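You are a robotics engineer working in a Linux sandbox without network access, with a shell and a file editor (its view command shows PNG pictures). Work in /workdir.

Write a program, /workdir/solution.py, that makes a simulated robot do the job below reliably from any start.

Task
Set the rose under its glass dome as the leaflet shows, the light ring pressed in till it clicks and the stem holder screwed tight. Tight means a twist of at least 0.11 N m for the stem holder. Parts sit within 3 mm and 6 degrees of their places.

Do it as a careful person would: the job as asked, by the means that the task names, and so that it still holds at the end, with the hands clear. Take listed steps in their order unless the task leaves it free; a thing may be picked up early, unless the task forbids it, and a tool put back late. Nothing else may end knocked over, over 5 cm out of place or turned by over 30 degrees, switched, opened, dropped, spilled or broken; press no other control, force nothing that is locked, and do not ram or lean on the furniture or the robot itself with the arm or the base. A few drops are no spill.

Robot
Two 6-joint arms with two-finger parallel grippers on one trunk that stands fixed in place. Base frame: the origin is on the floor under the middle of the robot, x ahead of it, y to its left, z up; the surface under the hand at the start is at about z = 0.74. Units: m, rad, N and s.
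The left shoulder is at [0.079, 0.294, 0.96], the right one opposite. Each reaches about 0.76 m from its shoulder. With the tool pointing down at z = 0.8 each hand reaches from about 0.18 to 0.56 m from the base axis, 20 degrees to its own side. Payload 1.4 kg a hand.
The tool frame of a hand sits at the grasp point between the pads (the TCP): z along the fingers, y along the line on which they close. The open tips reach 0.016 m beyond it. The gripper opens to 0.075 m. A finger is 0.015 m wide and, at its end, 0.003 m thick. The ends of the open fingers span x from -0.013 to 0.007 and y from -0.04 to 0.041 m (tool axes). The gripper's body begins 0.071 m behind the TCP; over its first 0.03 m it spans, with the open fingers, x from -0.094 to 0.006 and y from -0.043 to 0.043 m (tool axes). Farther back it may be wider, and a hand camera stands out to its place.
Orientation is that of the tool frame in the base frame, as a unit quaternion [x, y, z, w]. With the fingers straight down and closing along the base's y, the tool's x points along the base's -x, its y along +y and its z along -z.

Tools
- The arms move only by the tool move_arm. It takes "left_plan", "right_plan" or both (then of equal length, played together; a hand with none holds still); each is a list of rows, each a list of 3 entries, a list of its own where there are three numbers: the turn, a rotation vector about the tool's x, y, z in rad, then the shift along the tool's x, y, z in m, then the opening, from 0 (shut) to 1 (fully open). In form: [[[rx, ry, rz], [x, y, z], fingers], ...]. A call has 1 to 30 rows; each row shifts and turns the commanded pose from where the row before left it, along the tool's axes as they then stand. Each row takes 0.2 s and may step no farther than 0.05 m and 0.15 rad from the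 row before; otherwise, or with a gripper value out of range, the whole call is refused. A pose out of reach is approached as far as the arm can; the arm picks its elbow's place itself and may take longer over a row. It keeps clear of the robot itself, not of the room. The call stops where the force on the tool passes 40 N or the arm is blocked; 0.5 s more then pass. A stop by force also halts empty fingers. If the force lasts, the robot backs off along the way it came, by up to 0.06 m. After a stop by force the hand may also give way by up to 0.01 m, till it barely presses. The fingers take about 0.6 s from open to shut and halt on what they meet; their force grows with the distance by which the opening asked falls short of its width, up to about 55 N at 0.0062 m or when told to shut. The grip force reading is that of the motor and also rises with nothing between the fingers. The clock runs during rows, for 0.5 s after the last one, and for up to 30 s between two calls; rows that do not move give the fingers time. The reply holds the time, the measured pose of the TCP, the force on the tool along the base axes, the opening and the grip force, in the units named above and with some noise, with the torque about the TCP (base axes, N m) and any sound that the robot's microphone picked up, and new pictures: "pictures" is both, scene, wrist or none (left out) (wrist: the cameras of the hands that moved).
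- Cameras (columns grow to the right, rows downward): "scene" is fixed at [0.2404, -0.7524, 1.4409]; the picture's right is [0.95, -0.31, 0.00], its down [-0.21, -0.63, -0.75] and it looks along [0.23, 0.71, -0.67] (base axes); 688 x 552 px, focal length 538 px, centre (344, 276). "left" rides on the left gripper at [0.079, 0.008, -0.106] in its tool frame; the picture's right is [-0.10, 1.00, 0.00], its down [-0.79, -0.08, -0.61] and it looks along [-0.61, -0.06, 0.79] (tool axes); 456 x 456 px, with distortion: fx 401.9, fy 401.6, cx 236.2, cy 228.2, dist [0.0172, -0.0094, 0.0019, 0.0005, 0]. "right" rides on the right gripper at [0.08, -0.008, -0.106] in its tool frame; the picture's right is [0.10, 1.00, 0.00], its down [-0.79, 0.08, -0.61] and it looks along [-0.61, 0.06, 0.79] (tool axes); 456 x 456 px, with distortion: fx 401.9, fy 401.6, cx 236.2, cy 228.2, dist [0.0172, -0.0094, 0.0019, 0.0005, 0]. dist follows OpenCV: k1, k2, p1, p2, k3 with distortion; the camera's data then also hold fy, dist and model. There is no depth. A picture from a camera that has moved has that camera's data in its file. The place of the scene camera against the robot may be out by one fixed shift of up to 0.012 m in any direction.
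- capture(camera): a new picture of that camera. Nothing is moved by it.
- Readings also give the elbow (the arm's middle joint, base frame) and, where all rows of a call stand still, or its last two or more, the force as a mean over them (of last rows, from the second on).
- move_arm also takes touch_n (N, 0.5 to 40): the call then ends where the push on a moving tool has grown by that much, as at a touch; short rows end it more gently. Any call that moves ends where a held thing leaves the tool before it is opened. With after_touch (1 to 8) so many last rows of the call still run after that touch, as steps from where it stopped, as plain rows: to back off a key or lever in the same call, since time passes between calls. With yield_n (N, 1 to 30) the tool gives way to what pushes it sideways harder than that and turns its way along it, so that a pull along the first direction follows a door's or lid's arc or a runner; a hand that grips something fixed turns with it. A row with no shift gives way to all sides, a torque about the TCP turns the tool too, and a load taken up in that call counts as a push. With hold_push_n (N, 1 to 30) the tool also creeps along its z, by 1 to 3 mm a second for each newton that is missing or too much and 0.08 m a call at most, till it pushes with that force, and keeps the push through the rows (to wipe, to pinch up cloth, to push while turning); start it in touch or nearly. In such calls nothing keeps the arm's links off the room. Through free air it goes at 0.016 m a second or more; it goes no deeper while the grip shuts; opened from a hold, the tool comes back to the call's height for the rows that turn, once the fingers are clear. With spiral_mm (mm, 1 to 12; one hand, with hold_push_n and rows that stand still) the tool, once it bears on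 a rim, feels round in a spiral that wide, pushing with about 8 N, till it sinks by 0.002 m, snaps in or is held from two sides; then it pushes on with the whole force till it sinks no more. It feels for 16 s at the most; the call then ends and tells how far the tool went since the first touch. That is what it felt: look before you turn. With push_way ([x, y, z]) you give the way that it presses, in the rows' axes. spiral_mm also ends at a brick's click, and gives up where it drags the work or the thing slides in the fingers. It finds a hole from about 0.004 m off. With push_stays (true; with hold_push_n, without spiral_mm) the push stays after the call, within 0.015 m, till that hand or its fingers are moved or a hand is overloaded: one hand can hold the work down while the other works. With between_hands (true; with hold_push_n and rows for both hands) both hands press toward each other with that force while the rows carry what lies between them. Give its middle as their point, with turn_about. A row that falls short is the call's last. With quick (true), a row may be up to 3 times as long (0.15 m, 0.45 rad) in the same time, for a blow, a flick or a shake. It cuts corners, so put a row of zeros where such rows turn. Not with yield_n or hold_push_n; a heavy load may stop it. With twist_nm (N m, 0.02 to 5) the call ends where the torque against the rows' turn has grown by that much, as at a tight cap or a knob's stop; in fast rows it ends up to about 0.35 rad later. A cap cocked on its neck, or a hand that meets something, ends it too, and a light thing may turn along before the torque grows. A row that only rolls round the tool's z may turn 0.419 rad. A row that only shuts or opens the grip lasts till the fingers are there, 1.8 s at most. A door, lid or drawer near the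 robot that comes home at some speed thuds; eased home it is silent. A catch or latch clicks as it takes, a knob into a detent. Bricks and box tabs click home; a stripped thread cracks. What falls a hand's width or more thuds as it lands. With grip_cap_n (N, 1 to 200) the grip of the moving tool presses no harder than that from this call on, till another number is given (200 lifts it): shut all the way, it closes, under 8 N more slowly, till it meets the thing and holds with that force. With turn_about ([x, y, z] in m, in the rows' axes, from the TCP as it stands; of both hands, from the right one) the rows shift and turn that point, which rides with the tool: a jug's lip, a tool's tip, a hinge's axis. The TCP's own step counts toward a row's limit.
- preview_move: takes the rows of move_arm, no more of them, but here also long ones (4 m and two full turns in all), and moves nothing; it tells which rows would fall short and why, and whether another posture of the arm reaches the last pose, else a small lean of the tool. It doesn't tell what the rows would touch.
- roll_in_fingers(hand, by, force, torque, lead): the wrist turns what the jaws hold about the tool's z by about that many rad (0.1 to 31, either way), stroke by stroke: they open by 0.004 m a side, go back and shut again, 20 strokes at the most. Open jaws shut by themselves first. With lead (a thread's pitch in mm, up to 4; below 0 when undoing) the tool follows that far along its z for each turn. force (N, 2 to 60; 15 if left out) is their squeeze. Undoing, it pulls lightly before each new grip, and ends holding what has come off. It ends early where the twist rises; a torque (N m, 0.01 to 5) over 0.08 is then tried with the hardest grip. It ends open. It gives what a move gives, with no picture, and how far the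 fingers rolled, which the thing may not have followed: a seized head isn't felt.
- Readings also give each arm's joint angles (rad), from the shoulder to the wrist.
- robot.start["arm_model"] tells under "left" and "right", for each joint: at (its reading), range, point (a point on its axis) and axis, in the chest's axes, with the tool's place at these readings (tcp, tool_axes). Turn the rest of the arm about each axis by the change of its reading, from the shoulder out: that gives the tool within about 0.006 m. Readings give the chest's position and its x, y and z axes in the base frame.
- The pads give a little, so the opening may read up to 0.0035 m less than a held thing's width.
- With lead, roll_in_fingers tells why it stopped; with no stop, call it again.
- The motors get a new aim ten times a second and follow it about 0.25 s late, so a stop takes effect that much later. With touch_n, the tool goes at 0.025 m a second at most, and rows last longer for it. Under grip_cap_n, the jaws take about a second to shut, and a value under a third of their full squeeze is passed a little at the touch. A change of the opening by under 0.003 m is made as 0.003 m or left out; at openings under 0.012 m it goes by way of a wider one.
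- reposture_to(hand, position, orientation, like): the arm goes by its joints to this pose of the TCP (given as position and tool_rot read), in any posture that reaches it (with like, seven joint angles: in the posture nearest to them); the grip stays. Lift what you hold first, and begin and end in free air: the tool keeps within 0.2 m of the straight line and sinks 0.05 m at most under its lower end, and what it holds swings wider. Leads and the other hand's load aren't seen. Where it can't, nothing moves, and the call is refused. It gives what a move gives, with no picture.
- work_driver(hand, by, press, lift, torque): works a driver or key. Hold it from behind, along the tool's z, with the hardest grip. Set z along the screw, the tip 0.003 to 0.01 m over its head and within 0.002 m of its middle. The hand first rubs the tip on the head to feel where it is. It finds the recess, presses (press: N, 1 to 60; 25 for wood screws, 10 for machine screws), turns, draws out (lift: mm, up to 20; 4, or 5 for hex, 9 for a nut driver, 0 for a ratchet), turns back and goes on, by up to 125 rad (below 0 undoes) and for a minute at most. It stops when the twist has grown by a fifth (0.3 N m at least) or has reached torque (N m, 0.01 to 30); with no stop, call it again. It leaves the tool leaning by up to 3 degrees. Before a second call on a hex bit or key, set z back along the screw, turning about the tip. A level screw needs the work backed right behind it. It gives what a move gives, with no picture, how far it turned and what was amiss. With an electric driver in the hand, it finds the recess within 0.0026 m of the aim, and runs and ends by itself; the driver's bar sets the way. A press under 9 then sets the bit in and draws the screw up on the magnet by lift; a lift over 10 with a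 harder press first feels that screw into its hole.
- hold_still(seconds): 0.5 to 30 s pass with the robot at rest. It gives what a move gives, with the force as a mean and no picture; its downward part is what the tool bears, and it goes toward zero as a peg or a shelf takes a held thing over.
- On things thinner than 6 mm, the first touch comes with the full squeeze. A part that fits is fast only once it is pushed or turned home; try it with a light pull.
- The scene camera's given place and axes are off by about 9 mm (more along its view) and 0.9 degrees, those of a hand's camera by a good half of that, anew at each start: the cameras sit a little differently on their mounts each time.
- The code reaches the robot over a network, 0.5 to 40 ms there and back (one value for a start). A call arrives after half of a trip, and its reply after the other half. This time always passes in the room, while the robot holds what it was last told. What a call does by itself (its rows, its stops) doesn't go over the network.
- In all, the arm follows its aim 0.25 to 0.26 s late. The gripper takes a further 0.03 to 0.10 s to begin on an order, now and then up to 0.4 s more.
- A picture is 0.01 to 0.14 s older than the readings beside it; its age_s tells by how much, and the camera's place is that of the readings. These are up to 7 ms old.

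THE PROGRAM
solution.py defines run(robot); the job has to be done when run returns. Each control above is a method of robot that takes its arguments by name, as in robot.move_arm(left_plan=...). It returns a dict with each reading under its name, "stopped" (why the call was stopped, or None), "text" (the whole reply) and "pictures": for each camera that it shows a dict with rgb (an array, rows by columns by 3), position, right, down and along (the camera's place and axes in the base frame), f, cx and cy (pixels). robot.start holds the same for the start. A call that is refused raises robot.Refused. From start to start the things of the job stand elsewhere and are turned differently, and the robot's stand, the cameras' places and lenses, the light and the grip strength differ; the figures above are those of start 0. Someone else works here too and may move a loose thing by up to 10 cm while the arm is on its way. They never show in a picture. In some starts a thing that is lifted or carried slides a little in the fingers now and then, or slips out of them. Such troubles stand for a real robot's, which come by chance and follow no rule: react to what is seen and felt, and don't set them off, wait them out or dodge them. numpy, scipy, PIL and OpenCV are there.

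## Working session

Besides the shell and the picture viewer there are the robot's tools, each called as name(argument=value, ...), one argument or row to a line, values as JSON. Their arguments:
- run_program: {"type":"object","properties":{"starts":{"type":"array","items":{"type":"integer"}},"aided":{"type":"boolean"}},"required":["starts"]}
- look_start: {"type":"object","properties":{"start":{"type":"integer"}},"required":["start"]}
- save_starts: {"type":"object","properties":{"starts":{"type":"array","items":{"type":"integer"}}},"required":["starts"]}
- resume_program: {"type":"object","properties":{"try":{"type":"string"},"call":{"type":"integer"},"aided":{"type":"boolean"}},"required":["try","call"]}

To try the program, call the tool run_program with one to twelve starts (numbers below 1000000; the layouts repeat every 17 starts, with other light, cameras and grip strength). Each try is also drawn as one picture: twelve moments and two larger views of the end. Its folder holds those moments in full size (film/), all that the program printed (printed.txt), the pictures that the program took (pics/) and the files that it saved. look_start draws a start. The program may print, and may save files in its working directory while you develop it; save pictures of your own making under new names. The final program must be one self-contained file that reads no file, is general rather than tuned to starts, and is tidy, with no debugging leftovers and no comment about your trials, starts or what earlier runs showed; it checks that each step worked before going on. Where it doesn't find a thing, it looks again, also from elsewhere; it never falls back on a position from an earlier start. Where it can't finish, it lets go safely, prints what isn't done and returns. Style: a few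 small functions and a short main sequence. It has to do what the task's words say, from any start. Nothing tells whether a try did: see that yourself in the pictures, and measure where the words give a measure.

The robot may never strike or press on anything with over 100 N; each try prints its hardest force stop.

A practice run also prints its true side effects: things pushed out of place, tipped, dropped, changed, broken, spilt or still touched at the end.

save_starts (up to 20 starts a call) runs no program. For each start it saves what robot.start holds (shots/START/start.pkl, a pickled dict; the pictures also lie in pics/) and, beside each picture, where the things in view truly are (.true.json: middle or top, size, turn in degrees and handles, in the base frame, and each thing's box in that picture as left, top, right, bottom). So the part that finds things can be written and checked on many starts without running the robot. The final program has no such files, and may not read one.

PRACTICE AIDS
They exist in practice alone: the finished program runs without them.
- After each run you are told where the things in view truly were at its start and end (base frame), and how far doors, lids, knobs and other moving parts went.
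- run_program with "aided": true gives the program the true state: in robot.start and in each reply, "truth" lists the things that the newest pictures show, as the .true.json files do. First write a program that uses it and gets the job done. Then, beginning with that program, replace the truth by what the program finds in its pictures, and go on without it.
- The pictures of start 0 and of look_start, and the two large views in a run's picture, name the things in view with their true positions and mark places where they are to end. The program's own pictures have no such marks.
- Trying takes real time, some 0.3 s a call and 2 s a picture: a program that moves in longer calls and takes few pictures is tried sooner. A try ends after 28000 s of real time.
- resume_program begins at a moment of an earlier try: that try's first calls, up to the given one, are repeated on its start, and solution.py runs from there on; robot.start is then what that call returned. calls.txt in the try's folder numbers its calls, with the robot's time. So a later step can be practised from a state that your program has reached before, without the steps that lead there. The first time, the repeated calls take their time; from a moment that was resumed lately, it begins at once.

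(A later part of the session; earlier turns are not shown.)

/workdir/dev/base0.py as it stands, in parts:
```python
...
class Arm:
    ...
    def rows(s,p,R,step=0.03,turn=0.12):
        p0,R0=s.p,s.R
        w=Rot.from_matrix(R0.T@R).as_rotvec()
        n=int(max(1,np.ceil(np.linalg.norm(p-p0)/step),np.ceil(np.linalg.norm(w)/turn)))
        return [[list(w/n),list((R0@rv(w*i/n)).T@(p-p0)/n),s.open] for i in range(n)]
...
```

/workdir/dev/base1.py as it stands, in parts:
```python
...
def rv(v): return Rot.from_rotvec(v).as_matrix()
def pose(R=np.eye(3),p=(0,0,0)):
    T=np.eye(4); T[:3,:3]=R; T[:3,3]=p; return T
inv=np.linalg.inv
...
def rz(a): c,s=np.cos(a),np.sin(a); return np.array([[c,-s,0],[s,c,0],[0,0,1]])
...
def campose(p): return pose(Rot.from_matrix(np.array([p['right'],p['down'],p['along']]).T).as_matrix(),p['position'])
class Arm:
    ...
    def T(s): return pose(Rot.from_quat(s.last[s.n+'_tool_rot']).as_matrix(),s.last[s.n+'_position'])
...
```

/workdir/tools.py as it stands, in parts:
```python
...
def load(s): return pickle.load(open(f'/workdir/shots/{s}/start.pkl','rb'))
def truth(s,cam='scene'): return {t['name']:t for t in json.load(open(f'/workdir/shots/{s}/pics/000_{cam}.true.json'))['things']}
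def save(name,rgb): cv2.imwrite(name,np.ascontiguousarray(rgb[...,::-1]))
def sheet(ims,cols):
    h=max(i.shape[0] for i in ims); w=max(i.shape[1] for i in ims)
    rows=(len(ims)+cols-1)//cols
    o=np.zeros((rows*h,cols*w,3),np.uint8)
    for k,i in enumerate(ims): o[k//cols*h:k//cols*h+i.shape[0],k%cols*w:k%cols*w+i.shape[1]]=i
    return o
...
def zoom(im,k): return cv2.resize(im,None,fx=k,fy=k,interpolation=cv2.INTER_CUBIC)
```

run_program(
  starts=[6,1],
  aided=true,
)

```text
start 6: the program ran to its end; ended at 246 s after 153 calls; force stops 0; side effects: none; picture: runs/004_start6/film.png
truly, at the start (base frame, m): marble plinth middle [0.39, 0.2, 0.767], turned -16.0 degrees; moss cushion middle [0.53, 0.358, 0.752], turned -129.0 degrees; leaf sprig middle [0.555, 0.268, 0.747], turned -159.0 degrees; rose head middle [0.603, 0.064, 0.761], turned 39.0 degrees; glass dome middle [0.585, -0.171, 0.822], turned 98.0 degrees; name plate middle [0.37, -0.165, 0.765], turned -69.0 degrees; light ring middle [0.604, 0.172, 0.746], turned 49.0 degrees; stem holder middle [0.414, 0.377, 0.751], turned -8.0 degrees; copper boiler middle [0.39, -0.395, 0.786], turned -90.0 degrees; stove sleeve middle [0.37, -0.515, 0.762], turned -90.0 degrees; petal column middle [0.5, -0.45, 0.768], turned -90.0 degrees; onion head middle [0.505, -0.35, 0.77], turned -90.0 degrees; plate block middle [0.37, -0.165, 0.75], turned -69.0 degrees; slate base middle [0.495, -0.645, 0.754], turned -90.0 degrees
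truly, at the end (base frame, m): marble plinth middle [0.39, 0.2, 0.767], turned -16.0 degrees; moss cushion middle [0.53, 0.358, 0.752], turned -129.0 degrees; leaf sprig middle [0.555, 0.268, 0.747], turned -159.0 degrees; rose head middle [0.603, 0.064, 0.761], turned 39.0 degrees; glass dome middle [0.585, -0.171, 0.822], turned 98.0 degrees; light ring middle [0.604, 0.172, 0.746], turned 49.0 degrees; stem holder middle [0.414, 0.377, 0.751], turned -8.0 degrees; copper boiler middle [0.39, -0.395, 0.786], turned -90.0 degrees; stove sleeve middle [0.37, -0.515, 0.762], turned -90.0 degrees; rose block middle [0.4, -0.045, 0.755], turned -90.0 degrees; petal column middle [0.5, -0.45, 0.768], turned -90.0 degrees; onion head middle [0.505, -0.35, 0.77], turned -90.0 degrees
0.6 -0.6 -0.2] [-1.0, -0.2, 0.9] None
25 [-0.13  0.25  0.05 -0.26  0.01 -1.09] [ 2.  -4.3 -2.7 -0.4  0.2  0.2 -0.9 -0.6  0.9] [ 1.1 -3.3 -2.1 -0.4  0.2  0.1 -0.6 -0.3  0.8] [0.7, -0.3, -0.5] None
26 [-0.15  0.21 -0.03 -0.11  0.13 -0.91] [ 1.3 -2.5 -3.3 -0.1  0.3  0.2 -0.5 -0.8 -0.6] [ 1.  -2.  -2.9 -0.2  0.3  0.2 -0.4 -0.4 -0.3] [1.1, 0.3, -0.5] None
27 [-0.19  0.38  0.19 -0.53 -0.06 -0.91] [-1.6  1.1  2.2 -0.2 -0.1 -0.3  0.9  0.5 -0.4] [-0.7 -0.1  0.7 -0.2 -0.1  0.   0.2  0.2 -0.3] [0.4, -0.2, 0.3] None
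28 [-0.25 -0.06  0.57 -0.75 -0.03  0.16] [-2.  -0.8 -0.7 -0.3  0.3 -0.2  0.5 -0.3 -1. ] [-1.4 -1.5 -1.  -0.3  0.2 -0.   0.2 -0.3 -0.3] [1.9, 0.0, -0.4] None
29 [-0.66  0.17  0.11 -0.41  0.04  1.78] [-1.6 -1.6  0.2 -0.2 -0.5  0.7 -0.9 -0.3 -1. ] [-1.6 -1.4  0.1 -0.1 -0.5  0.7 -0.7 -0.4 -0.4] [-1.0, 1.5, 0.3] None
30 [-0.37  0.44 -0.07 -0.12 -0.1   0.87] [ 1.9 -1.8 -1.2 -0.3 -0.4  0.4 -0.9  0.5  1.4] [ 1.  -1.5 -0.7 -0.3 -0.3  0.3 -0.7  0.3  0.8] [-1.8, 0.7, 0.1] None
31 [-0.52  0.44  0.26 -0.5   0.26  0.17] [-3.5 -2.3 -1.  -0.1  0.7 -0.5  1.  -0.8  1.1] [-2.2 -1.6 -1.1 -0.1  0.5 -0.3  0.6 -0.5  0.5] [1.2, -0.5, -0.2] None
32 [-0.67  0.25  0.49 -0.74  0.44 -0.85] [-3.2 -0.9 -2.7 -0.   0.3 -0.   0.3 -0.9  1.1] [-2.1 -0.5 -2.1 -0.   0.3 -0.1  0.4 -0.6  0.4] [1.3, -0.5, 0.1] None
33 [-0.33  0.12  0.27 -0.42 -0.05  0.98] [ 0.5  1.  -3.5 -0.1  0.3  0.4 -0.7  0.3 -1.4] [ 0.4 -0.3 -3.3 -0.2  0.3  0.4 -0.7  0.2 -0.4] [-0.1, -1.0, -0.8] None
34 [-0.2   0.19  0.34 -0.47  0.07 -0.66] [-1.6 -4.2  0.3 -0.4 -0.  -0.1  0.2 -0.4  1.9] [-1.  -2.6 -0.1 -0.3 -0.2  0.2 -0.1 -0.3  0.7] [0.3, -0.2, 1.1] None
35 [-0.23  0.61 -0.14 -0.23  0.   -1.18] [ 1.7 -0.2  0.1 -0.  -0.2  0.1 -0.7  0.2  0.9] [ 1.2 -0.2  0.2 -0.  -0.1  0.1 -0.4  0.1  0.5] [-1.3, 0.1, 0.8] None
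36 [-0.41  0.23  0.27 -0.59  0.1   1.18] [-2.1 -0.8 -2.3 -0.1  0.7 -0.3  0.4 -0.4 -0.9] [-1.1 -0.9 -2.2 -0.1  0.4  0.  -0.1 -0.3 -0.3] [-1.0, -0.1, -1.0] None
37 [-0.93  0.49 -0.   -0.26  0.31  1.75] [-0.8 -2.3 -0.3  0.1 -0.3  0.3 -0.8 -0.8 -1. ] [-0.4 -1.9 -0.1  0.  -0.1  0.  -0.4 -0.5 -0.4] [-1.8, 1.4, -1.3] None
38 [-0.39  0.02  0.59 -0.81  0.05 -0.66] [-1.9 -0.  -2.1 -0.2  0.6 -0.1  0.3  0.3  1.2] [-1.4 -0.5 -2.2 -0.3  0.6 -0.1  0.2  0.2  0.5] [0.7, -1.6, -0.2] None
39 [-0.92  0.29  0.3  -0.53  0.27  1.97] [-0.9 -2.1 -1.4  0.1  0.1  0.2 -0.7 -0.8 -1.3] [-0.5 -2.1 -1.4  0.1  0.   0.3 -0.8 -0.7 -0.6] [-0.6, 1.2, -1.1] None
1 0.0749 0.0
0.8 0.0601 0.2
0.6 0.045 0.1
0.4 0.0299 0.1
0.2 0.0151 0.1
0.1 0.0079 0.2
0 0.0 38.8

start 1: the program ran to its end; ended at 241 s after 152 calls; force stops 0; side effects: none; picture: runs/004_start1/film.png
truly, at the start (base frame, m): marble plinth middle [0.369, -0.117, 0.767], turned 165.0 degrees; moss cushion middle [0.549, -0.124, 0.752], turned -170.0 degrees; leaf sprig middle [0.574, -0.048, 0.747], turned -25.0 degrees; rose head middle [0.622, -0.276, 0.761], turned 80.0 degrees; glass dome middle [0.509, -0.284, 0.822], turned -85.0 degrees; name plate middle [0.514, -0.418, 0.765], turned -91.0 degrees; light ring middle [0.351, 0.072, 0.746], turned 137.0 degrees; stem holder middle [0.447, 0.038, 0.751], turned -113.0 degrees; rose block middle [0.4, -0.245, 0.755], turned -90.0 degrees; plate block middle [0.514, -0.418, 0.75], turned -91.0 degrees; onion head middle [0.505, -0.55, 0.77], turned -90.0 degrees; copper boiler middle [0.39, -0.595, 0.786], turned -90.0 degrees
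truly, at the end (base frame, m): marble plinth middle [0.369, -0.117, 0.767], turned 165.0 degrees; moss cushion middle [0.549, -0.124, 0.752], turned -170.0 degrees; leaf sprig middle [0.574, -0.048, 0.747], turned -25.0 degrees; rose head middle [0.622, -0.276, 0.761], turned 80.0 degrees; glass dome middle [0.509, -0.284, 0.822], turned -85.0 degrees; name plate middle [0.514, -0.418, 0.765], turned -91.0 degrees; light ring middle [0.351, 0.072, 0.746], turned 137.0 degrees; stem holder middle [0.447, 0.038, 0.751], turned -113.0 degrees; rose block middle [0.4, -0.245, 0.755], turned -90.0 degrees; plate block middle [0.514, -0.418, 0.75], turned -91.0 degrees; copper boiler middle [0.39, -0.595, 0.786], turned -90.0 degrees; onion head middle [0.505, -0.55, 0.77], turned -90.0 degrees; petal column middle [0.5, -0.65, 0.768], turned -90.0 degrees
 -0.3 -0.7 -0.5] [0.1, -0.6, -0.9] None
25 [ 0.59  0.53 -0.03 -0.43 -0.01 -1.68] [-5.1 -0.4  4.2  0.1 -1.   0.6  0.7  0.6 -0.6] [-2.8  0.6  2.9  0.1 -0.9  0.7 -0.1  0.4 -0.5] [-0.5, 0.4, 1.1] None
26 [ 0.74  0.18  0.3  -0.59 -0.22 -0.82] [-3.   0.4 -0.5  0.1 -0.2  0.4  0.1  0.5 -0.7] [-2.9  0.2 -0.5  0.1 -0.2  0.3  0.2  0.5 -0.6] [-0.3, 0.4, -0.2] None
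27 [ 0.34 -0.1   0.39 -0.38 -0.09  0.79] [ 0.1  0.8  1.5  0.4 -0.2 -0.1 -0.2 -0.6 -1.6] [ 0.2  0.   1.6  0.3 -0.2 -0.1  0.  -0.6 -0.8] [0.8, 0.4, 0.9] None
28 [ 0.45  0.39 -0.01 -0.14  0.11  0.08] [ 1.9 -2.  -0.  -0.  -0.6  0.5 -0.7 -0.6  0.8] [ 1.1 -1.6  0.3 -0.  -0.6  0.4 -0.5 -0.5  0.4] [-1.6, -0.8, -0.4] None
29 [ 0.38  0.21  0.56 -0.86  0.3  -0.77] [-2.8 -2.9 -0.5  0.2 -0.1 -0.   0.9 -0.7  0.8] [-1.2 -2.3 -0.7  0.  -0.1  0.1  0.3 -0.6  0.4] [1.4, 1.0, 0.7] None
30 [ 0.4  -0.09  0.89 -1.19  0.21 -1.96] [-4.4 -0.  -0.6 -0.1 -0.1  0.   0.9  0.8  1.2] [-3.5  0.4 -0.3 -0.  -0.2  0.3  0.3  0.7  0.5] [1.5, 0.2, -0.1] None
31 [ 0.61  0.22  0.16 -0.35 -0.05  0.04] [-1.   3.5 -0.4  0.3 -0.2  0.2 -0.5  0.4 -1.4] [-1.6  2.4 -0.2  0.3 -0.2  0.2 -0.2  0.3 -0.9] [-1.8, -1.2, -0.9] None
32 [ 0.67  0.36  0.12 -0.49  0.09 -1.53] [-1.9 -4.2 -0.4 -0.  -0.2  0.2  0.5 -0.6  1.4] [-1.3 -3.3 -0.4 -0.1 -0.2  0.3  0.4 -0.5  0.4] [-1.6, -0.7, 0.1] None
33 [ 0.48  0.65 -0.21 -0.26  0.15 -1.88] [ 0.5 -1.7 -0.4 -0.  -0.6  0.9 -1.  -0.6  0.9] [-0.3 -2.1 -0.1 -0.  -0.6  0.9 -0.7 -0.6  0.7] [-1.1, -0.3, 0.0] None
34 [ 0.49  0.18  0.33 -0.64 -0.01  0.28] [-3.2  0.1 -0.  -0.3  0.1 -0.1  0.7  0.8 -1. ] [-2.3 -0.2  0.4 -0.2 -0.  -0.1  0.6  0.6 -0.3] [1.9, 1.2, -0.3] None
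35 [-0.08 -0.23  0.82 -0.68  0.37  0.84] [-1.7 -3.2  0.5 -0.2  0.1 -0.3  0.6 -1.  -0.6] [-2.1 -2.6  0.4 -0.4 -0.2 -0.   0.6 -0.5 -0.2] [1.0, 0.9, 0.0] None
36 [ 0.37 -0.09  0.51 -0.52 -0.12  1.05] [-1.8  3.7 -0.9  0.2 -0.5  0.5 -0.5  0.9 -1. ] [-1.7  1.9 -1.   0.1 -0.5  0.5 -0.4  0.5 -0.8] [-0.5, -0.6, -0.5] None
37 [ 0.65  0.1   0.5  -0.75 -0.15 -1.68] [-4.2 -1.3  1.3  0.  -0.4 -0.   0.8  0.5  1.4] [-3.4 -0.8  1.4  0.  -0.4 -0.   0.8  0.4  0.4] [-0.1, -0.6, -0.1] None
38 [ 0.5   0.14  0.31 -0.46  0.22 -0.98] [ 1.9 -0.8 -1.9  0.  -0.   0.2 -0.5 -0.8 -1. ] [ 0.7 -1.1 -1.4  0.  -0.1  0.3 -0.3 -0.6 -0.6] [0.8, 0.2, 0.5] None
39 [-0.1  -0.08  0.57 -0.58  0.35  1.47] [-2.3 -1.5 -0.2  0.1  0.1 -0.1  0.3 -0.8 -1.6] [-1.5 -1.3 -0.4  0.1  0.2 -0.1  0.3 -0.7 -0.6] [0.1, -0.3, -0.1] None
1 0.0749 0.0
0.8 0.0601 0.1
0.6 0.0449 0.1
0.4 0.03 0.1
0.2 0.0148 0.0
0.1 0.0082 0.0
0 0.0 45.9
```

```bash
cd /workdir; ls runs; head -60 runs/004*/printed.txt | cut -c1-200; tail -7 runs/004*/printed.txt
```

```text
002_start2
003_start6
004_start1
004_start6
==> runs/004_start1/printed.txt <==
0
   [ 0.34  0.23  0.27 -0.43 -0.03  0.84]
   [-2.3  1.9  0.5  0.1  0.2 -0.3  0.5  0.4 -1.5]
   [-1.1  1.6 -0.5  0.1  0.2 -0.2  0.3  0.5 -0.4]
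   [-1.2  1.6 -0.5  0.1  0.2 -0.1  0.3  0.5 -0.4]
   [-1.2  1.6 -0.5  0.1  0.2 -0.1  0.3  0.5 -0.4]
   [1.3, -0.5, 0.4]
   None
1
   [ 0.61  0.08  0.14 -0.4   0.24 -1.72]
   [ 1.2 -2.1 -2.1 -0.1  0.2  0.  -0.1 -0.7  1.7]
   [ 1.8 -1.4 -0.9 -0.1  0.   0.  -0.2 -0.6  0.4]
   [ 1.8 -1.3 -0.9 -0.1  0.  -0.  -0.2 -0.6  0.5]
   [ 1.8 -1.3 -0.8 -0.1  0.  -0.  -0.2 -0.6  0.5]
   [0.4, -0.2, -0.1]
   None
2
   [-0.17  0.26  0.24 -0.38  0.32  1.85]
   [-2.3 -0.6 -1.   0.2 -0.4  0.7 -0.4 -0.7 -1.1]
   [-2.1 -0.8 -1.5  0.1 -0.2  0.6 -0.4 -0.5 -0.6]
   [-2.  -0.9 -1.5  0.1 -0.2  0.6 -0.4 -0.6 -0.6]
   [-2.  -0.9 -1.5  0.1 -0.2  0.6 -0.4 -0.6 -0.6]
   [-0.4, -0.1, 0.6]
   None
3
   [ 0.07  0.09  0.46 -0.58  0.53 -1.24]
   [-1.7 -2.6 -1.4 -0.2  0.1 -0.1  0.5 -0.7  1.5]
   [-0.7 -1.3 -0.9 -0.   0.  -0.1  0.3 -0.5  0.2]
   [-0.8 -1.3 -0.9 -0.   0.  -0.1  0.3 -0.5  0.2]
   [-0.8 -1.3 -0.9 -0.   0.  -0.1  0.3 -0.5  0.2]
   [1.9, 0.8, 0.4]
   None
4
   [ 0.82  0.19  0.21 -0.53 -0.27 -1.81]
   [-0.9  4.8  0.5  0.1  0.3 -0.5 -0.3  1.   0.4]
   [ 0.   3.4  0.5  0.1  0.4 -0.6  0.1  0.5  0.2]
   [ 0.   3.5  0.6  0.2  0.3 -0.5 -0.1  0.4  0.1]
   [ 0.1  3.5  0.6  0.2  0.3 -0.5 -0.1  0.4  0.1]
   [-1.1, -1.5, -0.4]
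   None
5
   [ 0.2   0.23  0.09 -0.25 -0.03  1.22]
   [ 0.1 -2.   1.4 -0.1 -0.3  0.1 -0.2 -0.6 -1.2]
   [ 0.2 -1.9  1.7 -0.1 -0.3 -0.  -0.1 -0.4 -0.5]
   [ 0.2 -1.9  1.8 -0.1 -0.3 -0.  -0.  -0.4 -0.5]
   [ 0.3 -1.9  1.8 -0.2 -0.3 -0.1 -0.  -0.4 -0.5]
   [-1.5, 0.2, -1.1]
   None
6 [ 0.2   0.38  0.28 -0.58  0.28  1.15] [-0.8 -2.9  2.8  0.1 -0.3 -0.3  0.9 -1.   0.3] [ 0.6 -1.5  2.2  0.  -0.2 -0.3  0.5 -0.6  0.2] [0.1, 0.2, 0.8] None
7 [ 0.54  0.08  0.29 -0.42 -0.31  1.27] [-0.5  2.9 -3.4 -0.1  0.   0.3 -0.7  1.2 -0.5] [-0.1  1.1 -2.2 -0.1  0.   0.3 -0.5  0.6 -0.3] [0.1, 1.0, -0.4] None
8 [ 0.42  0.52 -0.22 -0.25  0.36 -1.79] [ 0.4 -1.3 -0.3  0.1 -0.2  0.1 -0.3 -0.8  1.3] [ 0.4 -1.3  0.1  0.  -0.2  0.  -0.1 -0.7  0.4] [-2.3, -0.9, -0.8] None
9 [ 0.78  0.24  0.43 -0.7  -0.26 -0.1 ] [-2.7  1.9 -0.4  0.   0.3 -0.4  0.6  0.8 -1.2] [-2.   1.6 -0.2  0.1  0.1 -0.2  0.3  0.4 -0.8] [0.5, 0.3, -0.5] None
10 [ 0.59  0.05  0.23 -0.34 -0.13  1.09] [ 1.2 -0.1 -1.1  0.1  0.2  0.1 -0.6 -0.7 -1.5] [ 1.  -0.6 -1.   0.1  0.2  0.2 -0.4 -0.6 -0.6] [0.2, 0.6, -1.0] None
11 [ 0.75  0.56 -0.11 -0.2  -0.16 -1.21] [-0.8  0.4  1.2 -0.1 -0.6  0.5 -0.6  0.5  1.2] [-0.5  0.9  0.9 -0.1 -0.5  0.5 -0.6  0.5  0.4] [-0.4, -0.4, 0.4] None
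12 [ 0.76  0.28  0.19 -0.47 -0.18  0.13] [-2.8  1.2 -0.7  0.   0.2 -0.2  0.4  0.6 -1.4] [-1.8  1.3 -1.  -0.   0.2 -0.1  0.2  0.7 -0.6] [1.2, -0.2, -0.9] None
13 [ 0.48  0.17  0.21 -0.5   0.29 -1.84] [-0.9 -3.4 -3.3 -0.   0.2  0.1  0.3 -1.1  1.4] [-0.3 -2.9 -3.  -0.   0.1  0.2  0.2 -0.9  0.2] [-0.4, 0.4, -0.7] None
14 [ 0.57  0.76 -0.41 -0.13 -0.01 -1.82] [ 2.2  0.1  0.6 -0.4 -0.3  0.4 -0.7  0.7 -0.2] [ 1.7 -0.4  0.7 -0.4 -0.3  0.3 -0.4  0.6 -0.2] [-2.5, -1.4, -0.6] None
15 [ 0.46  0.76 -0.45 -0.1   0.19 -1.79] [ 3.5 -2.4  0.1  0.1 -0.1 -0.5  0.  -1.6 -0.7] [ 0.3 -2.  -0.2 -0.  -0.2  0.1  0.1 -0.6 -0.5] [1.4, 0.3, 0.4] None
16 [ 0.47  0.45  0.08 -0.5   0.06 -1.49] [-2.3 -0.7 -0.5 -0.2  0.3 -0.2  0.8  0.6 -0.4] [-0.8 -0.7 -0.8 -0.3  0.2  0.   0.3  0.5 -0.2] [2.2, 1.2, 0.5] None
17 [ 0.43  0.49 -0.   -0.41  0.11 -1.75] [ 0.7 -2.3 -0.3 -0.2 -0.4  0.5 -0.7 -0.5  1.4] [-0.  -1.9  0.  -0.1 -0.5  0.7 -0.6 -0.4  0.6] [-2.6, -0.8, 0.3] None

==> runs/004_start6/printed.txt <==
0
   [-0.51  0.4   0.04 -0.42 -0.07  1.68]
   [-2.   2.6  0.5  0.  -0.2  0.1  0.4  0.5 -1.3]
   [-1.1  2.   0.2  0.  -0.1  0.   0.4  0.4 -0.5]
   [-1.1  2.   0.2  0.  -0.1  0.   0.4  0.4 -0.5]
   [-1.   1.9  0.3  0.  -0.2  0.1  0.2  0.4 -0.5]
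   [-1.6, 0.2, -0.7]
   None
1
   [-0.38  0.1   0.11 -0.11  0.28 -0.69]
   [ 0.1 -3.8 -1.6 -0.2  0.1 -0.1 -0.4 -0.7  1.4]
   [ 0.6 -2.9 -1.1 -0.2  0.1 -0.1 -0.3 -0.5  0.5]
   [ 0.6 -2.8 -1.1 -0.2  0.1 -0.1 -0.3 -0.5  0.5]
   [ 0.5 -2.8 -1.1 -0.2  0.1 -0.1 -0.3 -0.5  0.5]
   [0.8, -0.2, 1.5]
   None
2
   [ 0.16  0.31  0.07 -0.34 -0.08 -1.82]
   [-3.3  0.6  1.1 -0.1 -0.4  0.3  0.3  0.4  1. ]
   [-1.8 -0.   0.8 -0.  -0.2  0.1  0.2  0.1  0.3]
   [-1.7 -0.   0.8 -0.  -0.2  0.1  0.2  0.1  0.3]
   [-1.7 -0.   0.9 -0.  -0.2  0.1  0.3  0.1  0.3]
   [-1.1, -0.5, -0.8]
   None
3
   [ 0.41 -0.02  0.52 -0.57 -0.47 -1.63]
   [-1.5  0.7 -0.6 -0.2  0.4 -0.4  0.8  0.7 -0.6]
   [-0.6  0.5 -0.3 -0.2  0.4 -0.5  0.7  0.5 -0.5]
   [-0.6  0.5 -0.3 -0.2  0.4 -0.5  0.7  0.5 -0.5]
   [-0.6  0.5 -0.3 -0.2  0.4 -0.5  0.7  0.5 -0.5]
   [1.0, 0.2, 0.9]
   None
4
   [-0.17 -0.16  0.58 -0.71 -0.05 -0.82]
   [-2.  -1.2 -1.   0.1  0.1 -0.   0.6 -0.7 -0.9]
   [-1.8 -0.7 -0.8  0.1  0.   0.1  0.4 -0.5 -0.5]
   [-1.9 -0.8 -0.8  0.   0.   0.1  0.4 -0.5 -0.5]
   [-1.9 -0.7 -0.8  0.1 -0.   0.1  0.4 -0.5 -0.5]
   [0.9, -0.6, 0.6]
   None
5
   [-0.57  0.54 -0.34 -0.17 -0.07  1.99]
   [ 0.3 -1.4  1.5 -0.  -0.  -0.2 -0.2 -0.2 -1.2]
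   [ 0.2 -1.1  1.4 -0.   0.  -0.3  0.  -0.2 -0.4]
   [ 0.2 -1.2  1.4 -0.   0.  -0.3  0.  -0.2 -0.4]
   [ 0.2 -1.2  1.5 -0.   0.  -0.3  0.  -0.2 -0.4]
   [-1.6, 0.7, -0.2]
   None
6 [-0.18  0.34  0.17 -0.31 -0.32  0.85] [-0.9  0.3 -0.7 -0.1  0.4 -0.3  0.7  0.5  0.9] [-1.   0.1 -0.5 -0.1  0.4 -0.3  0.6  0.3  0.4] [2.4, -0.2, 0.7] None
7 [ 0.02  0.26  0.22 -0.43 -0.23 -1.46] [-2.6 -1.9 -0.8 -0.1  0.3 -0.1  0.4 -0.3  1.4] [-1.6 -1.8 -0.7 -0.2  0.3 -0.1  0.4 -0.3  0.3] [-0.4, -0.8, 0.5] None
8 [-0.54  0.7  -0.21 -0.24  0.15  1.9 ] [-0.6 -2.2  1.7 -0.  -0.3  0.  -0.3 -0.5 -1.5] [-0.3 -2.3  1.3 -0.1 -0.2  0.1 -0.2 -0.4 -0.3] [0.2, -1.1, 0.3] None
9 [-0.1   0.51 -0.13 -0.13 -0.36  0.78] [ 2.7  0.3 -3.1 -0.2  0.5 -0.3 -0.4  0.8  1.2] [ 2.2  0.3 -2.5 -0.1  0.6 -0.5 -0.1  0.5  0.4] [1.7, -0.7, 0.0] None
10 [-0.25 -0.03  0.75 -0.95 -0.11  0.94] [-3.4 -0.4 -0.4  0.1  0.4 -0.3  1.  -0.7 -0.5] [-1.4 -0.5  0.   0.   0.2 -0.2  0.5 -0.4 -0.5] [0.2, 0.0, 1.2] None
11 [-0.06  0.2   0.39 -0.53 -0.29 -0.38] [ 1.5 -0.  -0.3 -0.1 -0.1  0.1 -0.6  0.5  1.1] [ 0.3  0.5 -0.  -0.1 -0.2  0.2 -0.3  0.4  0.3] [-1.4, 0.2, -0.4] None
12 [-0.18 -0.01  0.53 -0.66 -0.1   1.09] [-2.4 -0.  -0.   0.2  0.2 -0.2  0.5 -0.7 -1.4] [-1.3 -0.3 -0.2  0.2  0.2 -0.1  0.3 -0.5 -0.5] [1.9, 0.7, 0.7] None
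13 [ 0.3  -0.05  0.79 -0.8  -0.47 -0.83] [-1.8 -0.5 -0.  -0.4  0.2 -0.2  0.4  0.8  1.7] [-1.1 -0.  -0.4 -0.4 -0.   0.   0.1  0.7  0.8] [1.9, -0.1, 0.5] None
14 [-0.41  0.3   0.06 -0.2   0.27 -0.91] [-0.3 -2.3 -1.5 -0.  -0.1  0.2 -0.5 -0.7  0.6] [-0.1 -2.  -1.2 -0.  -0.2  0.3 -0.5 -0.6  0.3] [-0.4, 0.1, -0.5] None
15 [-0.46  0.27 -0.13 -0.12  0.37 -1.24] [-0.5 -1.8 -3.8  0.   0.3  0.1 -0.4 -0.7  1.1] [ 0.1 -1.7 -2.9 -0.   0.4 -0.  -0.2 -0.5  0.4] [0.9, -1.0, 0.0] None
16 [-0.12  0.56 -0.07 -0.32 -0.15 -1.14] [-0.7  1.9  2.5 -0.2 -0.2 -0.2  0.6  0.9 -0.5] [-1.2  0.   1.4 -0.2 -0.1 -0.1  0.5  0.3 -0.3] [-1.3, 0.3, -0.6] None
17 [-0.31  0.46  0.07 -0.47  0.02 -0.71] [-1.2 -0.8 -1.5  0.1  0.5 -0.3  0.6 -0.9 -1.1] [-0.8 -1.2 -1.2 -0.1  0.3 -0.1  0.2 -0.3 -0.4] [2.1, -0.5, 0.3] Nonetail: option used in invalid context -- 7
```

```bash
cd /workdir
python3 -c "
from tools import *
def g(r,t): return list(pickle.load(open(f'runs/{r}/{t}.pkl','rb'))['pictures'].values())[0]['rgb']
ims=[g('004_start6',f'f{k}') for k in [0,2,4,6]]+[g('004_start1',f'f{k}') for k in [0,2,4,6]]
save('tmp/a.png',sheet(ims,4))
"
```

```text
(no output)
```

View /workdir/tmp/a.png

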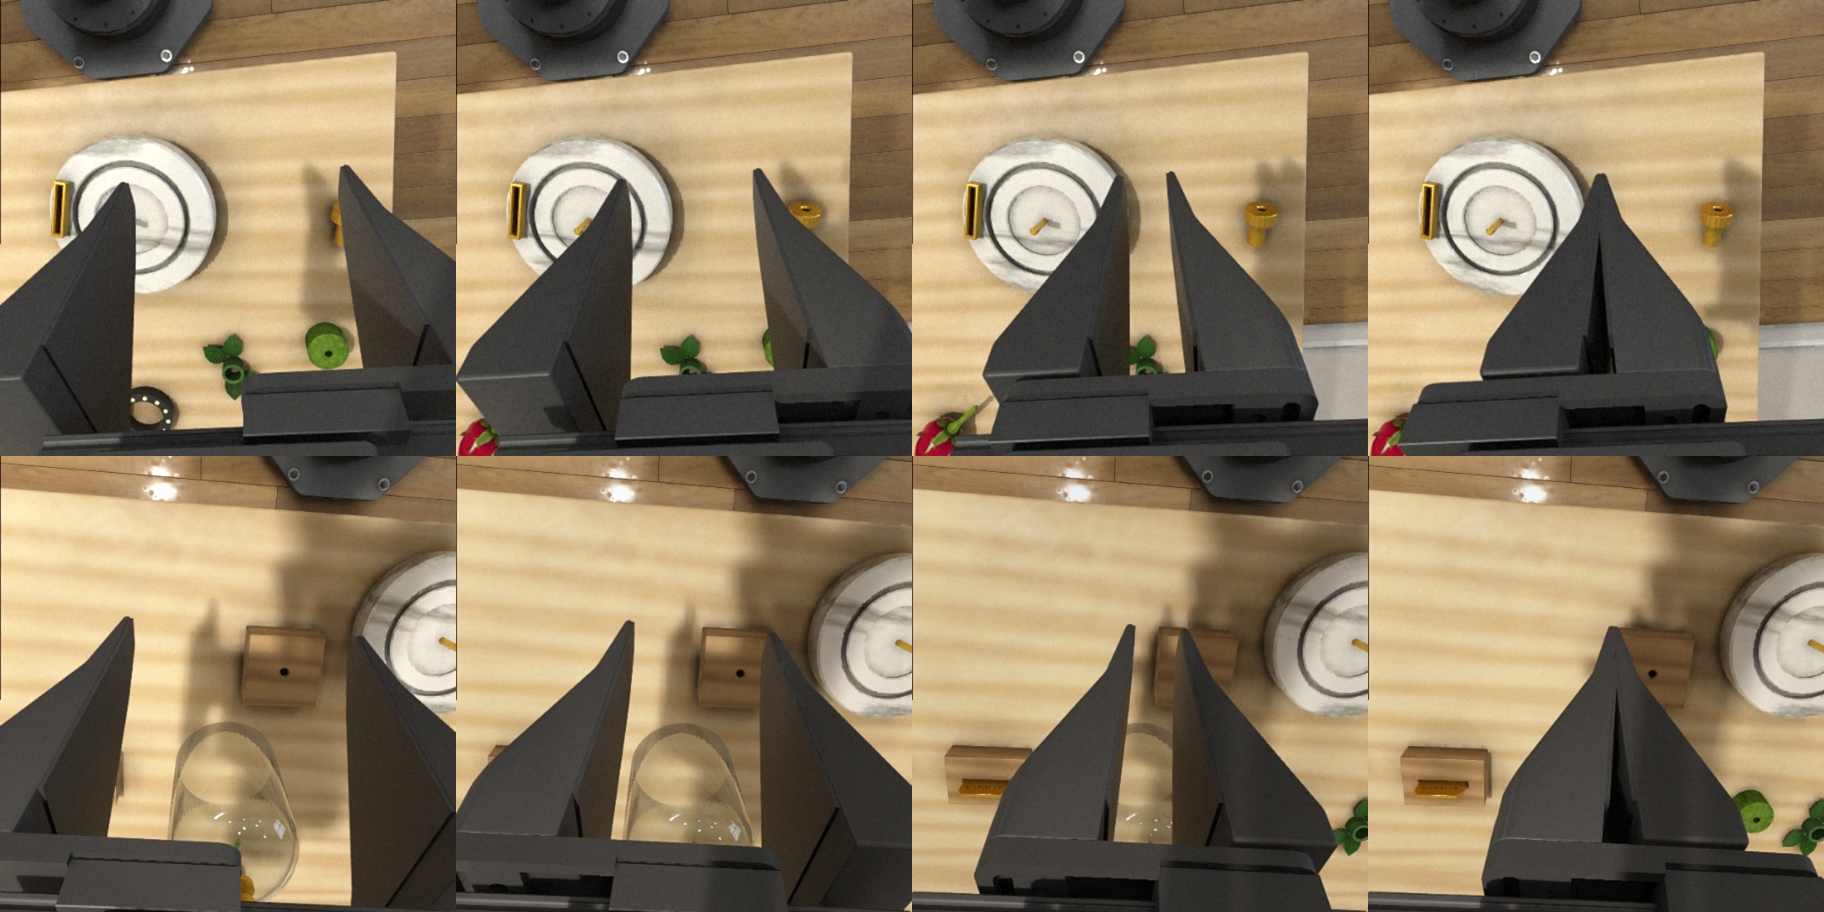

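```bash
cd /workdir; cat > tmp/col.py <<'E'
import sys; sys.path.insert(0,'/workdir')
from tools import *
def chroma(rgb):
    l=np.log(cv2.GaussianBlur(rgb.astype(np.float32),(0,0),.8)+8)
    return l[...,0]-l[...,1],l[...,1]-l[...,2],l[...,1]
def table(a,b,l):
    m=(l>4.6)&(a>-.05)&(a<.35)&(b>.12)&(b<.6)
    H,ea,eb=np.histogram2d(a[m],b[m],bins=[40,48],range=[[-.05,.35],[.12,.6]])
    i,j=np.unravel_index(cv2.GaussianBlur(H,(0,0),2).argmax(),H.shape)
    a0,b0=ea[i]+.005,eb[j]+.005
    k=m&(np.hypot(a-a0,b-b0)<.06)
    return a0,b0,np.percentile(l[k],80)
names=['marble plinth','moss cushion','leaf sprig','rose head','name plate','light ring','stem holder','rose block','glass dome','copper boiler']
H={n:np.zeros((300,300)) for n in names}
for s in range(17):
    o=[]
    for c in ['left','right','scene']:
        p=load(s)['pictures'][c]; a,b,l=chroma(p['rgb']); t=table(a,b,l); o.append(np.round(t,2))
        for n,th in truth(s,c).items():
            if n in H and 'box' in th:
                x0,y0,x1,y1=np.clip(th['box'],0,700)
                H[n]+=np.histogram2d((b-t[1])[y0:y1,x0:x1].ravel(),(a-t[0])[y0:y1,x0:x1].ravel(),bins=300,range=[[-1.2,1.8],[-1.3,1.7]])[0]
    print(s,*o)
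ims=[]
for n in names:
    im=np.clip(np.log1p(H[n])*50,0,255).astype(np.uint8)[::-1]; im=cv2.cvtColor(im,cv2.COLOR_GRAY2RGB)
    for v in np.arange(-1,1.6,.5):
        cv2.line(im,(int((v+1.3)*100),0),(int((v+1.3)*100),299),(90,0,0) if v else (0,120,0)); cv2.line(im,(0,int(300-(v+1.2)*100)),(299,int(300-(v+1.2)*100)),(90,0,0) if v else (0,120,0))
    cv2.putText(im,n,(5,15),0,.5,(255,255,0)); ims.append(im)
save('tmp/a.png',sheet(ims,5))
E
python3 tmp/col.py
```

```text
0 [0.16 0.29 5.19] [0.12 0.24 5.23] [0.14 0.29 5.2 ]
1 [0.15 0.3  5.18] [0.14 0.28 5.3 ] [0.15 0.3  5.22]
2 [0.13 0.29 5.22] [0.16 0.3  5.21] [0.14 0.3  5.07]
3 [0.08 0.26 5.13] [0.15 0.29 5.28] [0.14 0.26 5.27]
4 [0.14 0.29 5.2 ] [0.13 0.28 5.19] [0.18 0.3  5.13]
5 [0.13 0.28 5.16] [0.16 0.26 5.18] [0.13 0.28 5.18]
6 [0.13 0.26 5.27] [0.09 0.24 5.33] [0.1  0.12 5.21]
7 [0.16 0.3  5.15] [0.11 0.24 5.22] [0.15 0.3  5.18]
8 [0.14 0.28 5.09] [0.13 0.28 5.18] [0.12 0.26 5.25]
9 [0.14 0.29 5.11] [0.13 0.26 5.11] [0.13 0.28 5.23]
10 [0.13 0.26 5.21] [0.11 0.26 5.41] [0.16 0.29 5.25]
11 [0.12 0.28 5.1 ] [0.16 0.34 5.26] [0.16 0.3  5.18]
12 [0.24 0.38 4.84] [0.18 0.3  5.28] [0.13 0.28 5.19]
13 [0.16 0.28 5.26] [0.12 0.26 5.24] [0.14 0.26 5.14]
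14 [0.11 0.24 5.16] [0.19 0.28 5.14] [0.14 0.29 5.15]
15 [0.18 0.3  5.17] [0.16 0.32 5.18] [0.19 0.32 4.99]
16 [0.21 0.34 5.15] [0.13 0.26 5.3 ] [0.13 0.28 5.27]
```

View /workdir/tmp/a.png

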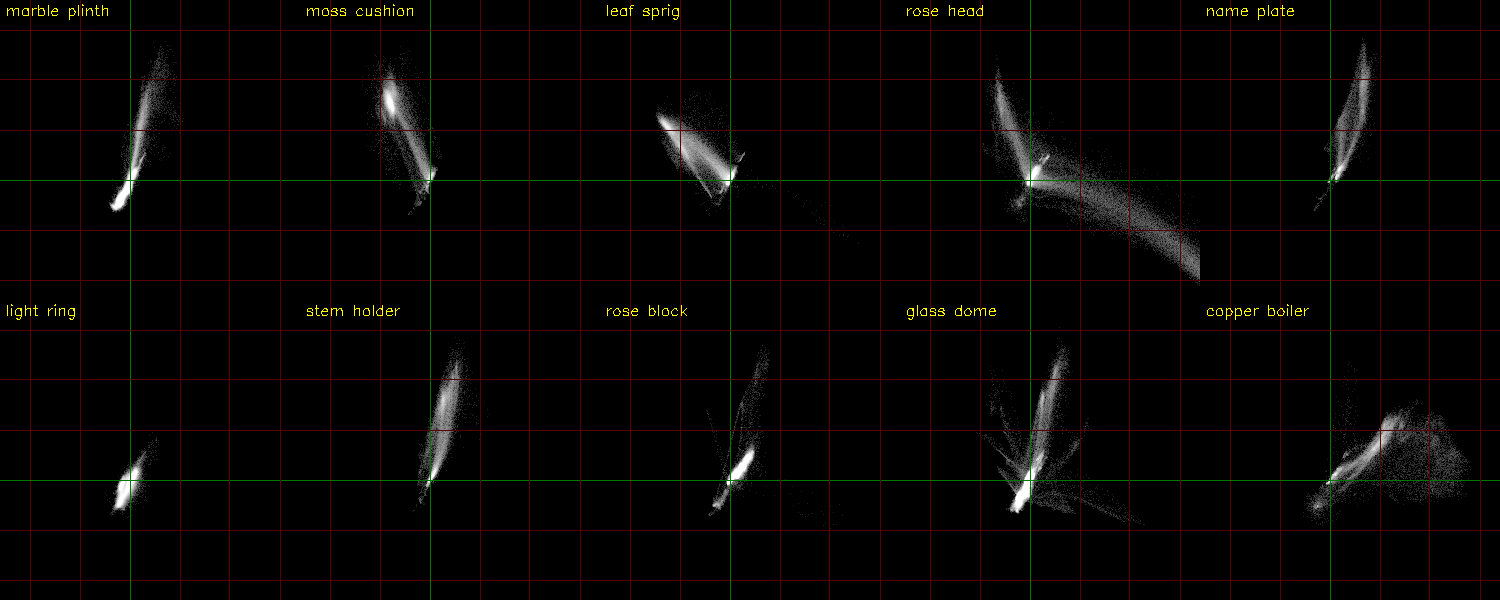

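```bash
cd /workdir; cat > dev/vis0.py <<'E'
import sys; sys.path[:0]=['/workdir','/workdir/dev']
from base1 import *
import cv2
from scipy.optimize import least_squares
from tools import save,sheet,zoom,truth
def apply(T,X): return np.asarray(X)@T[:3,:3].T+T[:3,3]
def nudge(x): return pose(rv(x[3:6]),x[:3])
class View:
    def __init__(s,pic,T=None):
        s.rgb=pic['rgb']; s.T=campose(pic) if T is None else T
        s.f=np.array([pic['f'],pic.get('fy',pic['f'])]); s.c=np.array([pic['cx'],pic['cy']])-.5
        s.k=np.array(pic.get('dist',np.zeros(5)),float)
        s.im=cv2.GaussianBlur(s.rgb.astype(np.float32),(0,0),.7)
        l=np.log(s.im+8); s.a=l[...,0]-l[...,1]-.14; s.b=l[...,1]-l[...,2]-.28; s.l=l[...,1]
    def pix(s,Xc):
        x=Xc[...,:2]/np.maximum(Xc[...,2:],1e-3); r=np.minimum((x*x).sum(-1,keepdims=True),1.5); k1,k2,p1,p2,_=s.k
        u,v=x[...,:1],x[...,1:]
        d=np.concatenate([2*p1*u*v+p2*(r+2*u*u),p1*(r+2*v*v)+2*p2*u*v],-1)
        return (x*(1+k1*r+k2*r*r)+d)*s.f+s.c
    def project(s,X): return s.pix(apply(inv(s.T),X))
def sample(im,uv): return cv2.remap(im,uv[...,0].astype(np.float32),uv[...,1].astype(np.float32),cv2.INTER_LINEAR,borderMode=cv2.BORDER_REPLICATE)
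def circle(r,z,n=48):
    a=np.arange(n)*2*np.pi/n; return np.c_[r*np.cos(a),r*np.sin(a),np.full(n,z)]
def lathe(*prof,n=48): return np.vstack([circle(r,z,n) for r,z in prof])
def box(x,y,z): return np.array([[a,b,c] for a in x for b in y for c in z],float)
def outline(v,C,X,gap=4.):
    uv=v.pix(apply(C,X)); h=cv2.convexHull(uv.astype(np.float32),clockwise=False,returnPoints=False).ravel()
    i,j=h,np.roll(h,-1); e=uv[j]-uv[i]; L=np.linalg.norm(e,axis=1)+1e-9; cum=np.r_[0,np.cumsum(L)]
    t=np.arange(gap/2,cum[-1],gap); k=np.searchsorted(cum,t)-1; u=((t-cum[k])/L[k])[:,None]
    n=np.c_[e[k,1],-e[k,0]]/L[k,None]
    return i[k],j[k],u,n
def edges(v,uv,n,feat,reach,ok):
    t=np.arange(-reach-3,reach+3.01,.5); P=uv[:,None]+n[:,None]*t[:,None]
    F=sample(feat,P); g=F[:,:-6]-F[:,6:]; g=g*np.exp(-.5*(t[3:-3]/(reach*1.2))**2); g[:,:3]=g[:,-3:]=-9
    k=g.argmax(1); t0=t[3:-3][k]; st=g.max(1)
    tt=np.arange(-3,3.01,.5); Q=uv[:,None]+n[:,None]*(t0[:,None]+tt)[...,None]
    c=sample(v.im,Q); A,B=c[:,:2].mean(1),c[:,-2:].mean(1); d=A-B
    al=np.clip(((c-B[:,None])*d[:,None]).sum(-1)/((d*d).sum(-1,keepdims=True)+1),0,1)
    t1=t0+al.sum(1)*.5-3.25
    good=ok(A,B,st)&(Q[:,[0,-1]]>2).all((1,2))&(Q[:,[0,-1]]<np.array(v.rgb.shape[1::-1])-3).all((1,2))
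    return uv+n*t1[:,None],good
def abl(c):
    l=np.log(c+8); return l[...,0]-l[...,1]-.14,l[...,1]-l[...,2]-.28,l[...,1]
def ok_brass(A,B,st): a,b,l=abl(A); a2,b2,l2=abl(B); return (b>.3)&(b2<.3)&(l2>4.4)&(st>.15)
def ok_marble(A,B,st): a,b,l=abl(A); a2,b2,l2=abl(B); return (b<-.08)&(b2>-.1)&(b2<.2)&(l>4.4)&(l2>4.4)&(st>.06)
def ridge(v,uv,n,w,reach):
    t=np.arange(-reach,reach+.01,.5); P=uv[:,None]+n[:,None]*t[:,None]; o=(n*(w[:,None]+1.5))[:,None]
    lo=(sample(v.l,P)+sample(v.l,P+o*.25)+sample(v.l,P-o*.25))/3
    g=np.minimum(sample(v.l,P+o),sample(v.l,P-o))-lo
    k=g.argmax(1); st=g.max(1); t0=t[k]
    tt=np.linspace(-1,1,25)*(w[:,None]+2); Q=uv[:,None]+n[:,None]*(t0[:,None]+tt)[...,None]
    c=sample(v.im[...,1].copy(),Q); base=np.linspace(c[:,0],c[:,-1],25).T; d=np.clip(1-c/np.maximum(base,1),0,1); d=np.clip(d/(d.max(1,keepdims=True)+1e-6)-.3,0,.4)
    t1=t0+(d*tt).sum(1)/(d.sum(1)+1e-9)
    good=(st>.2)&(np.minimum(c[:,0],c[:,-1])>75)&(sample(v.b,Q).max(1)<.2)
    return uv+n*t1[:,None],good
G0=dict(gr=.047,gz=.025,top=.026,ch=.002,bz=.001,sr=.003,stop=.0535,sx=.023,sy0=-.0625,sy1=-.0535,sz=.035,R=.068)
def parts(g):
    return [('marble',lathe((g['R'],g['bz']),(g['R'],g['top']-g['ch']),(g['R']-g['ch'],g['top']),n=96)),
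            ('brass',lathe((g['sr'],.028),(g['sr'],g['stop']-.001),(g['sr']-.001,g['stop']),n=24)),
            ('brass',box((-g['sx'],g['sx']),(g['sy0'],g['sy1']),(g['top'],g['sz']))),
            ('groove',circle(g['gr'],g['gz'],96))]
def match(v,C,g,reach):
    out=[]
    for pi,(kind,X) in enumerate(parts(g)):
        i,j,u,n=outline(v,C,X,gap=2.5 if kind=='brass' else 5); P=X[i]*(1-u)+X[j]*u; uv=v.pix(apply(C,P))
        if kind=='groove':
            w=np.abs(((v.pix(apply(C,P*[1.06,1.06,1]))-uv)*n).sum(1)); tgt,good=ridge(v,uv,n,w,reach)
        elif kind=='brass': tgt,good=edges(v,uv,n,v.b,reach,ok_brass)
        else: tgt,good=edges(v,uv,n,-v.b,reach,ok_marble)
        if pi==1: good&=P[:,2]>.029
        out.append((i[good],j[good],u[good],n[good],tgt[good]))
    return out
def resid(v,C,ps,M): return np.concatenate([((v.pix(apply(C,X[i]*(1-u)+X[j]*u))-t)*n).sum(1) for (k,X),(i,j,u,n,t) in zip(ps,M)])
def coarse(v,W):
    ax=np.arange(-.14,.14,.002); X,Y=np.meshgrid(ax,ax); uv=v.project(apply(W,np.stack([X,Y,X*0+.026],-1)))
    wh=sample(((v.b<-.1)&(v.l>4.5)).astype(np.float32),uv); tb=sample(((v.b>-.08)&(v.l>4.5)).astype(np.float32),uv)
    r=np.hypot(*np.meshgrid(*[np.arange(-.08,.081,.002)]*2))
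    k=((r<.066)*1.-((r>.07)&(r<.08))*2).astype(np.float32)
    sc=cv2.filter2D(wh-tb,-1,k); i,j=np.unravel_index(sc.argmax(),sc.shape)
    return W@pose(p=[ax[j],ax[i],0])
def fitp(v,C,g,reaches=(14,10,6,4,3,3)):
    ps=parts(g); C0=C
    for reach in reaches:
        M=match(v,C,g,reach)
        r=least_squares(lambda x:np.r_[resid(v,C@nudge(x),ps,M),x[3:]*10],np.zeros(6),loss='cauchy',f_scale=max(.5,reach/5),x_scale=[.001]*3+[.01]*3)
        C=C@nudge(r.x)
    return C,M,r.fun
def draw(v,C,g,M):
    im=zoom(v.rgb,2).copy()
    for (k,X),(i,j,u,n,t) in zip(parts(g),M):
        for p in t: cv2.circle(im,tuple(np.round(p*2+.5).astype(int).tolist()),1,(0,255,0),-1)
        i,j,u,n=outline(v,C,X,2)
        for p in v.pix(apply(C,X[i]*(1-u)+X[j]*u)): cv2.circle(im,tuple(np.round(p*2+.5).astype(int).tolist()),0,(255,0,255),-1)
    return im
E
cat > tmp/fit1.py <<'E'
import sys; sys.path[:0]=['/workdir/dev']
from vis0 import *
from scipy.sparse import lil_matrix
data=[]
for run,s in [('004_start6',6),('004_start1',1)]:
    t=truth(s)['marble plinth']; W=pose(rz(np.radians(t['yaw'])),t['centre'][:2]+[.74])
    for k in range(40):
        o=pickle.load(open(f'/workdir/runs/{run}/c{k:02d}.pkl','rb')); v=View(o['pictures'][o['hand']])
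        C=inv(v.T)@coarse(v,W); C,M,f=fitp(v,C,G0); data.append([v,C,M,o,W,run])
g=dict(G0); keys=[k for k in g if k not in('R',)]
for it in range(3):
    good=[d for d in data if min(len(m[0]) for m in d[2])>8 and np.median(np.abs(resid(d[0],d[1],parts(g),d[2])))<.8]
    for sub in range(3):
        H=np.eye(len(keys))*1e4; b=np.zeros(len(keys)); st=[]
        for v,C,M,*_ in good:
            r=resid(v,C,parts(g),M); w=1/np.sqrt(1+(r/.5)**2)
            Jp=np.array([(resid(v,C@nudge(e*1e-5),parts(g),M)-r)/1e-5 for e in np.eye(6)]).T*w[:,None]
            Jg=np.array([(resid(v,C,parts({**g,k:g[k]+1e-5}),M)-r)/1e-5 for k in keys]).T*w[:,None]
            Pm=np.linalg.pinv(Jp); Jr=Jg-Jp@(Pm@Jg); H+=Jr.T@Jr; b+=Jr.T@(r*w); st.append((Pm@(r*w),Pm@Jg))
        d=-np.linalg.solve(H,b)
        for k,x in zip(keys,d): g[k]+=x
        for dd,(a,B) in zip(good,st): dd[1]=dd[1]@nudge(-a-B@d)
    print(len(good),{k:round(x*1e3,2) for k,x in g.items()})
    for d in data: d[1],d[2],f=fitp(d[0],d[1],g,(8,4,3))
res=[]
for v,C,M,o,W,run in data:
    r=resid(v,C,parts(g),M); res.append(dict(C=C,W=W,run=run,hand=o['hand'],arm={k:x for k,x in o['arm'].items() if k not in('pictures','truth')},cmd=o['cmd'],cam=v.T,n=[len(m[0]) for m in M],med=np.median(np.abs(r))))
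print(np.round([r['med'] for r in res],2))
pickle.dump((g,res),open('/workdir/tmp/fit1.pkl','wb'))
ims=[]
for k in [0,5,11,43,47,52]:
    v,C,M=data[k][:3]; c=(v.pix(C[:3,3])*2).astype(int); c=np.clip(c,230,912-230); ims.append(draw(v,C,g,M)[c[1]-230:c[1]+230,c[0]-230:c[0]+230])
save('/workdir/tmp/a.png',sheet(ims,3))
E
time python3 tmp/fit1.py
```

```text
75 {'gr': np.float64(46.71), 'gz': np.float64(21.19), 'top': np.float64(21.54), 'ch': np.float64(1.06), 'bz': np.float64(-1.95), 'sr': np.float64(2.62), 'stop': np.float64(48.13), 'sx': np.float64(23.25), 'sy0': np.float64(-60.99), 'sy1': np.float64(-52.25), 'sz': np.float64(30.03), 'R': 68.0}
72 {'gr': np.float64(46.66), 'gz': np.float64(20.1), 'top': np.float64(20.54), 'ch': np.float64(1.18), 'bz': np.float64(-2.71), 'sr': np.float64(2.6), 'stop': np.float64(46.81), 'sx': np.float64(23.29), 'sy0': np.float64(-60.57), 'sy1': np.float64(-51.84), 'sz': np.float64(28.93), 'R': 68.0}
69 {'gr': np.float64(46.65), 'gz': np.float64(20.05), 'top': np.float64(20.53), 'ch': np.float64(1.24), 'bz': np.float64(-2.67), 'sr': np.float64(2.61), 'stop': np.float64(46.7), 'sx': np.float64(23.29), 'sy0': np.float64(-60.44), 'sy1': np.float64(-51.69), 'sz': np.float64(28.92), 'R': 68.0}
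[0.23 0.34 0.21 0.22 0.21 0.2  0.29 0.17 0.2  0.23 0.22 0.19 0.23 0.18 0.44 0.3  0.2  0.42 0.43 0.42 0.19 0.33 0.32 0.16 0.3  0.29 0.37 0.27 0.2  0.21 0.3
 0.22 0.27 0.24 0.2  0.27 0.24 0.19 0.22 0.17 0.23 0.31 0.23 0.26 0.24 0.19 0.15 0.21 0.28 0.23 0.22 0.2  0.2  0.32 0.18 0.25 0.28 0.19 0.22 0.3  0.27 0.29
 0.25 0.23 0.26 0.19 0.19 0.15 0.19 0.22 0.31 0.19 0.23 0.16 0.2  0.2  0.22 0.21 0.21 0.14]
real	0m18.921s
user	0m18.379s
sys	0m0.644s
```

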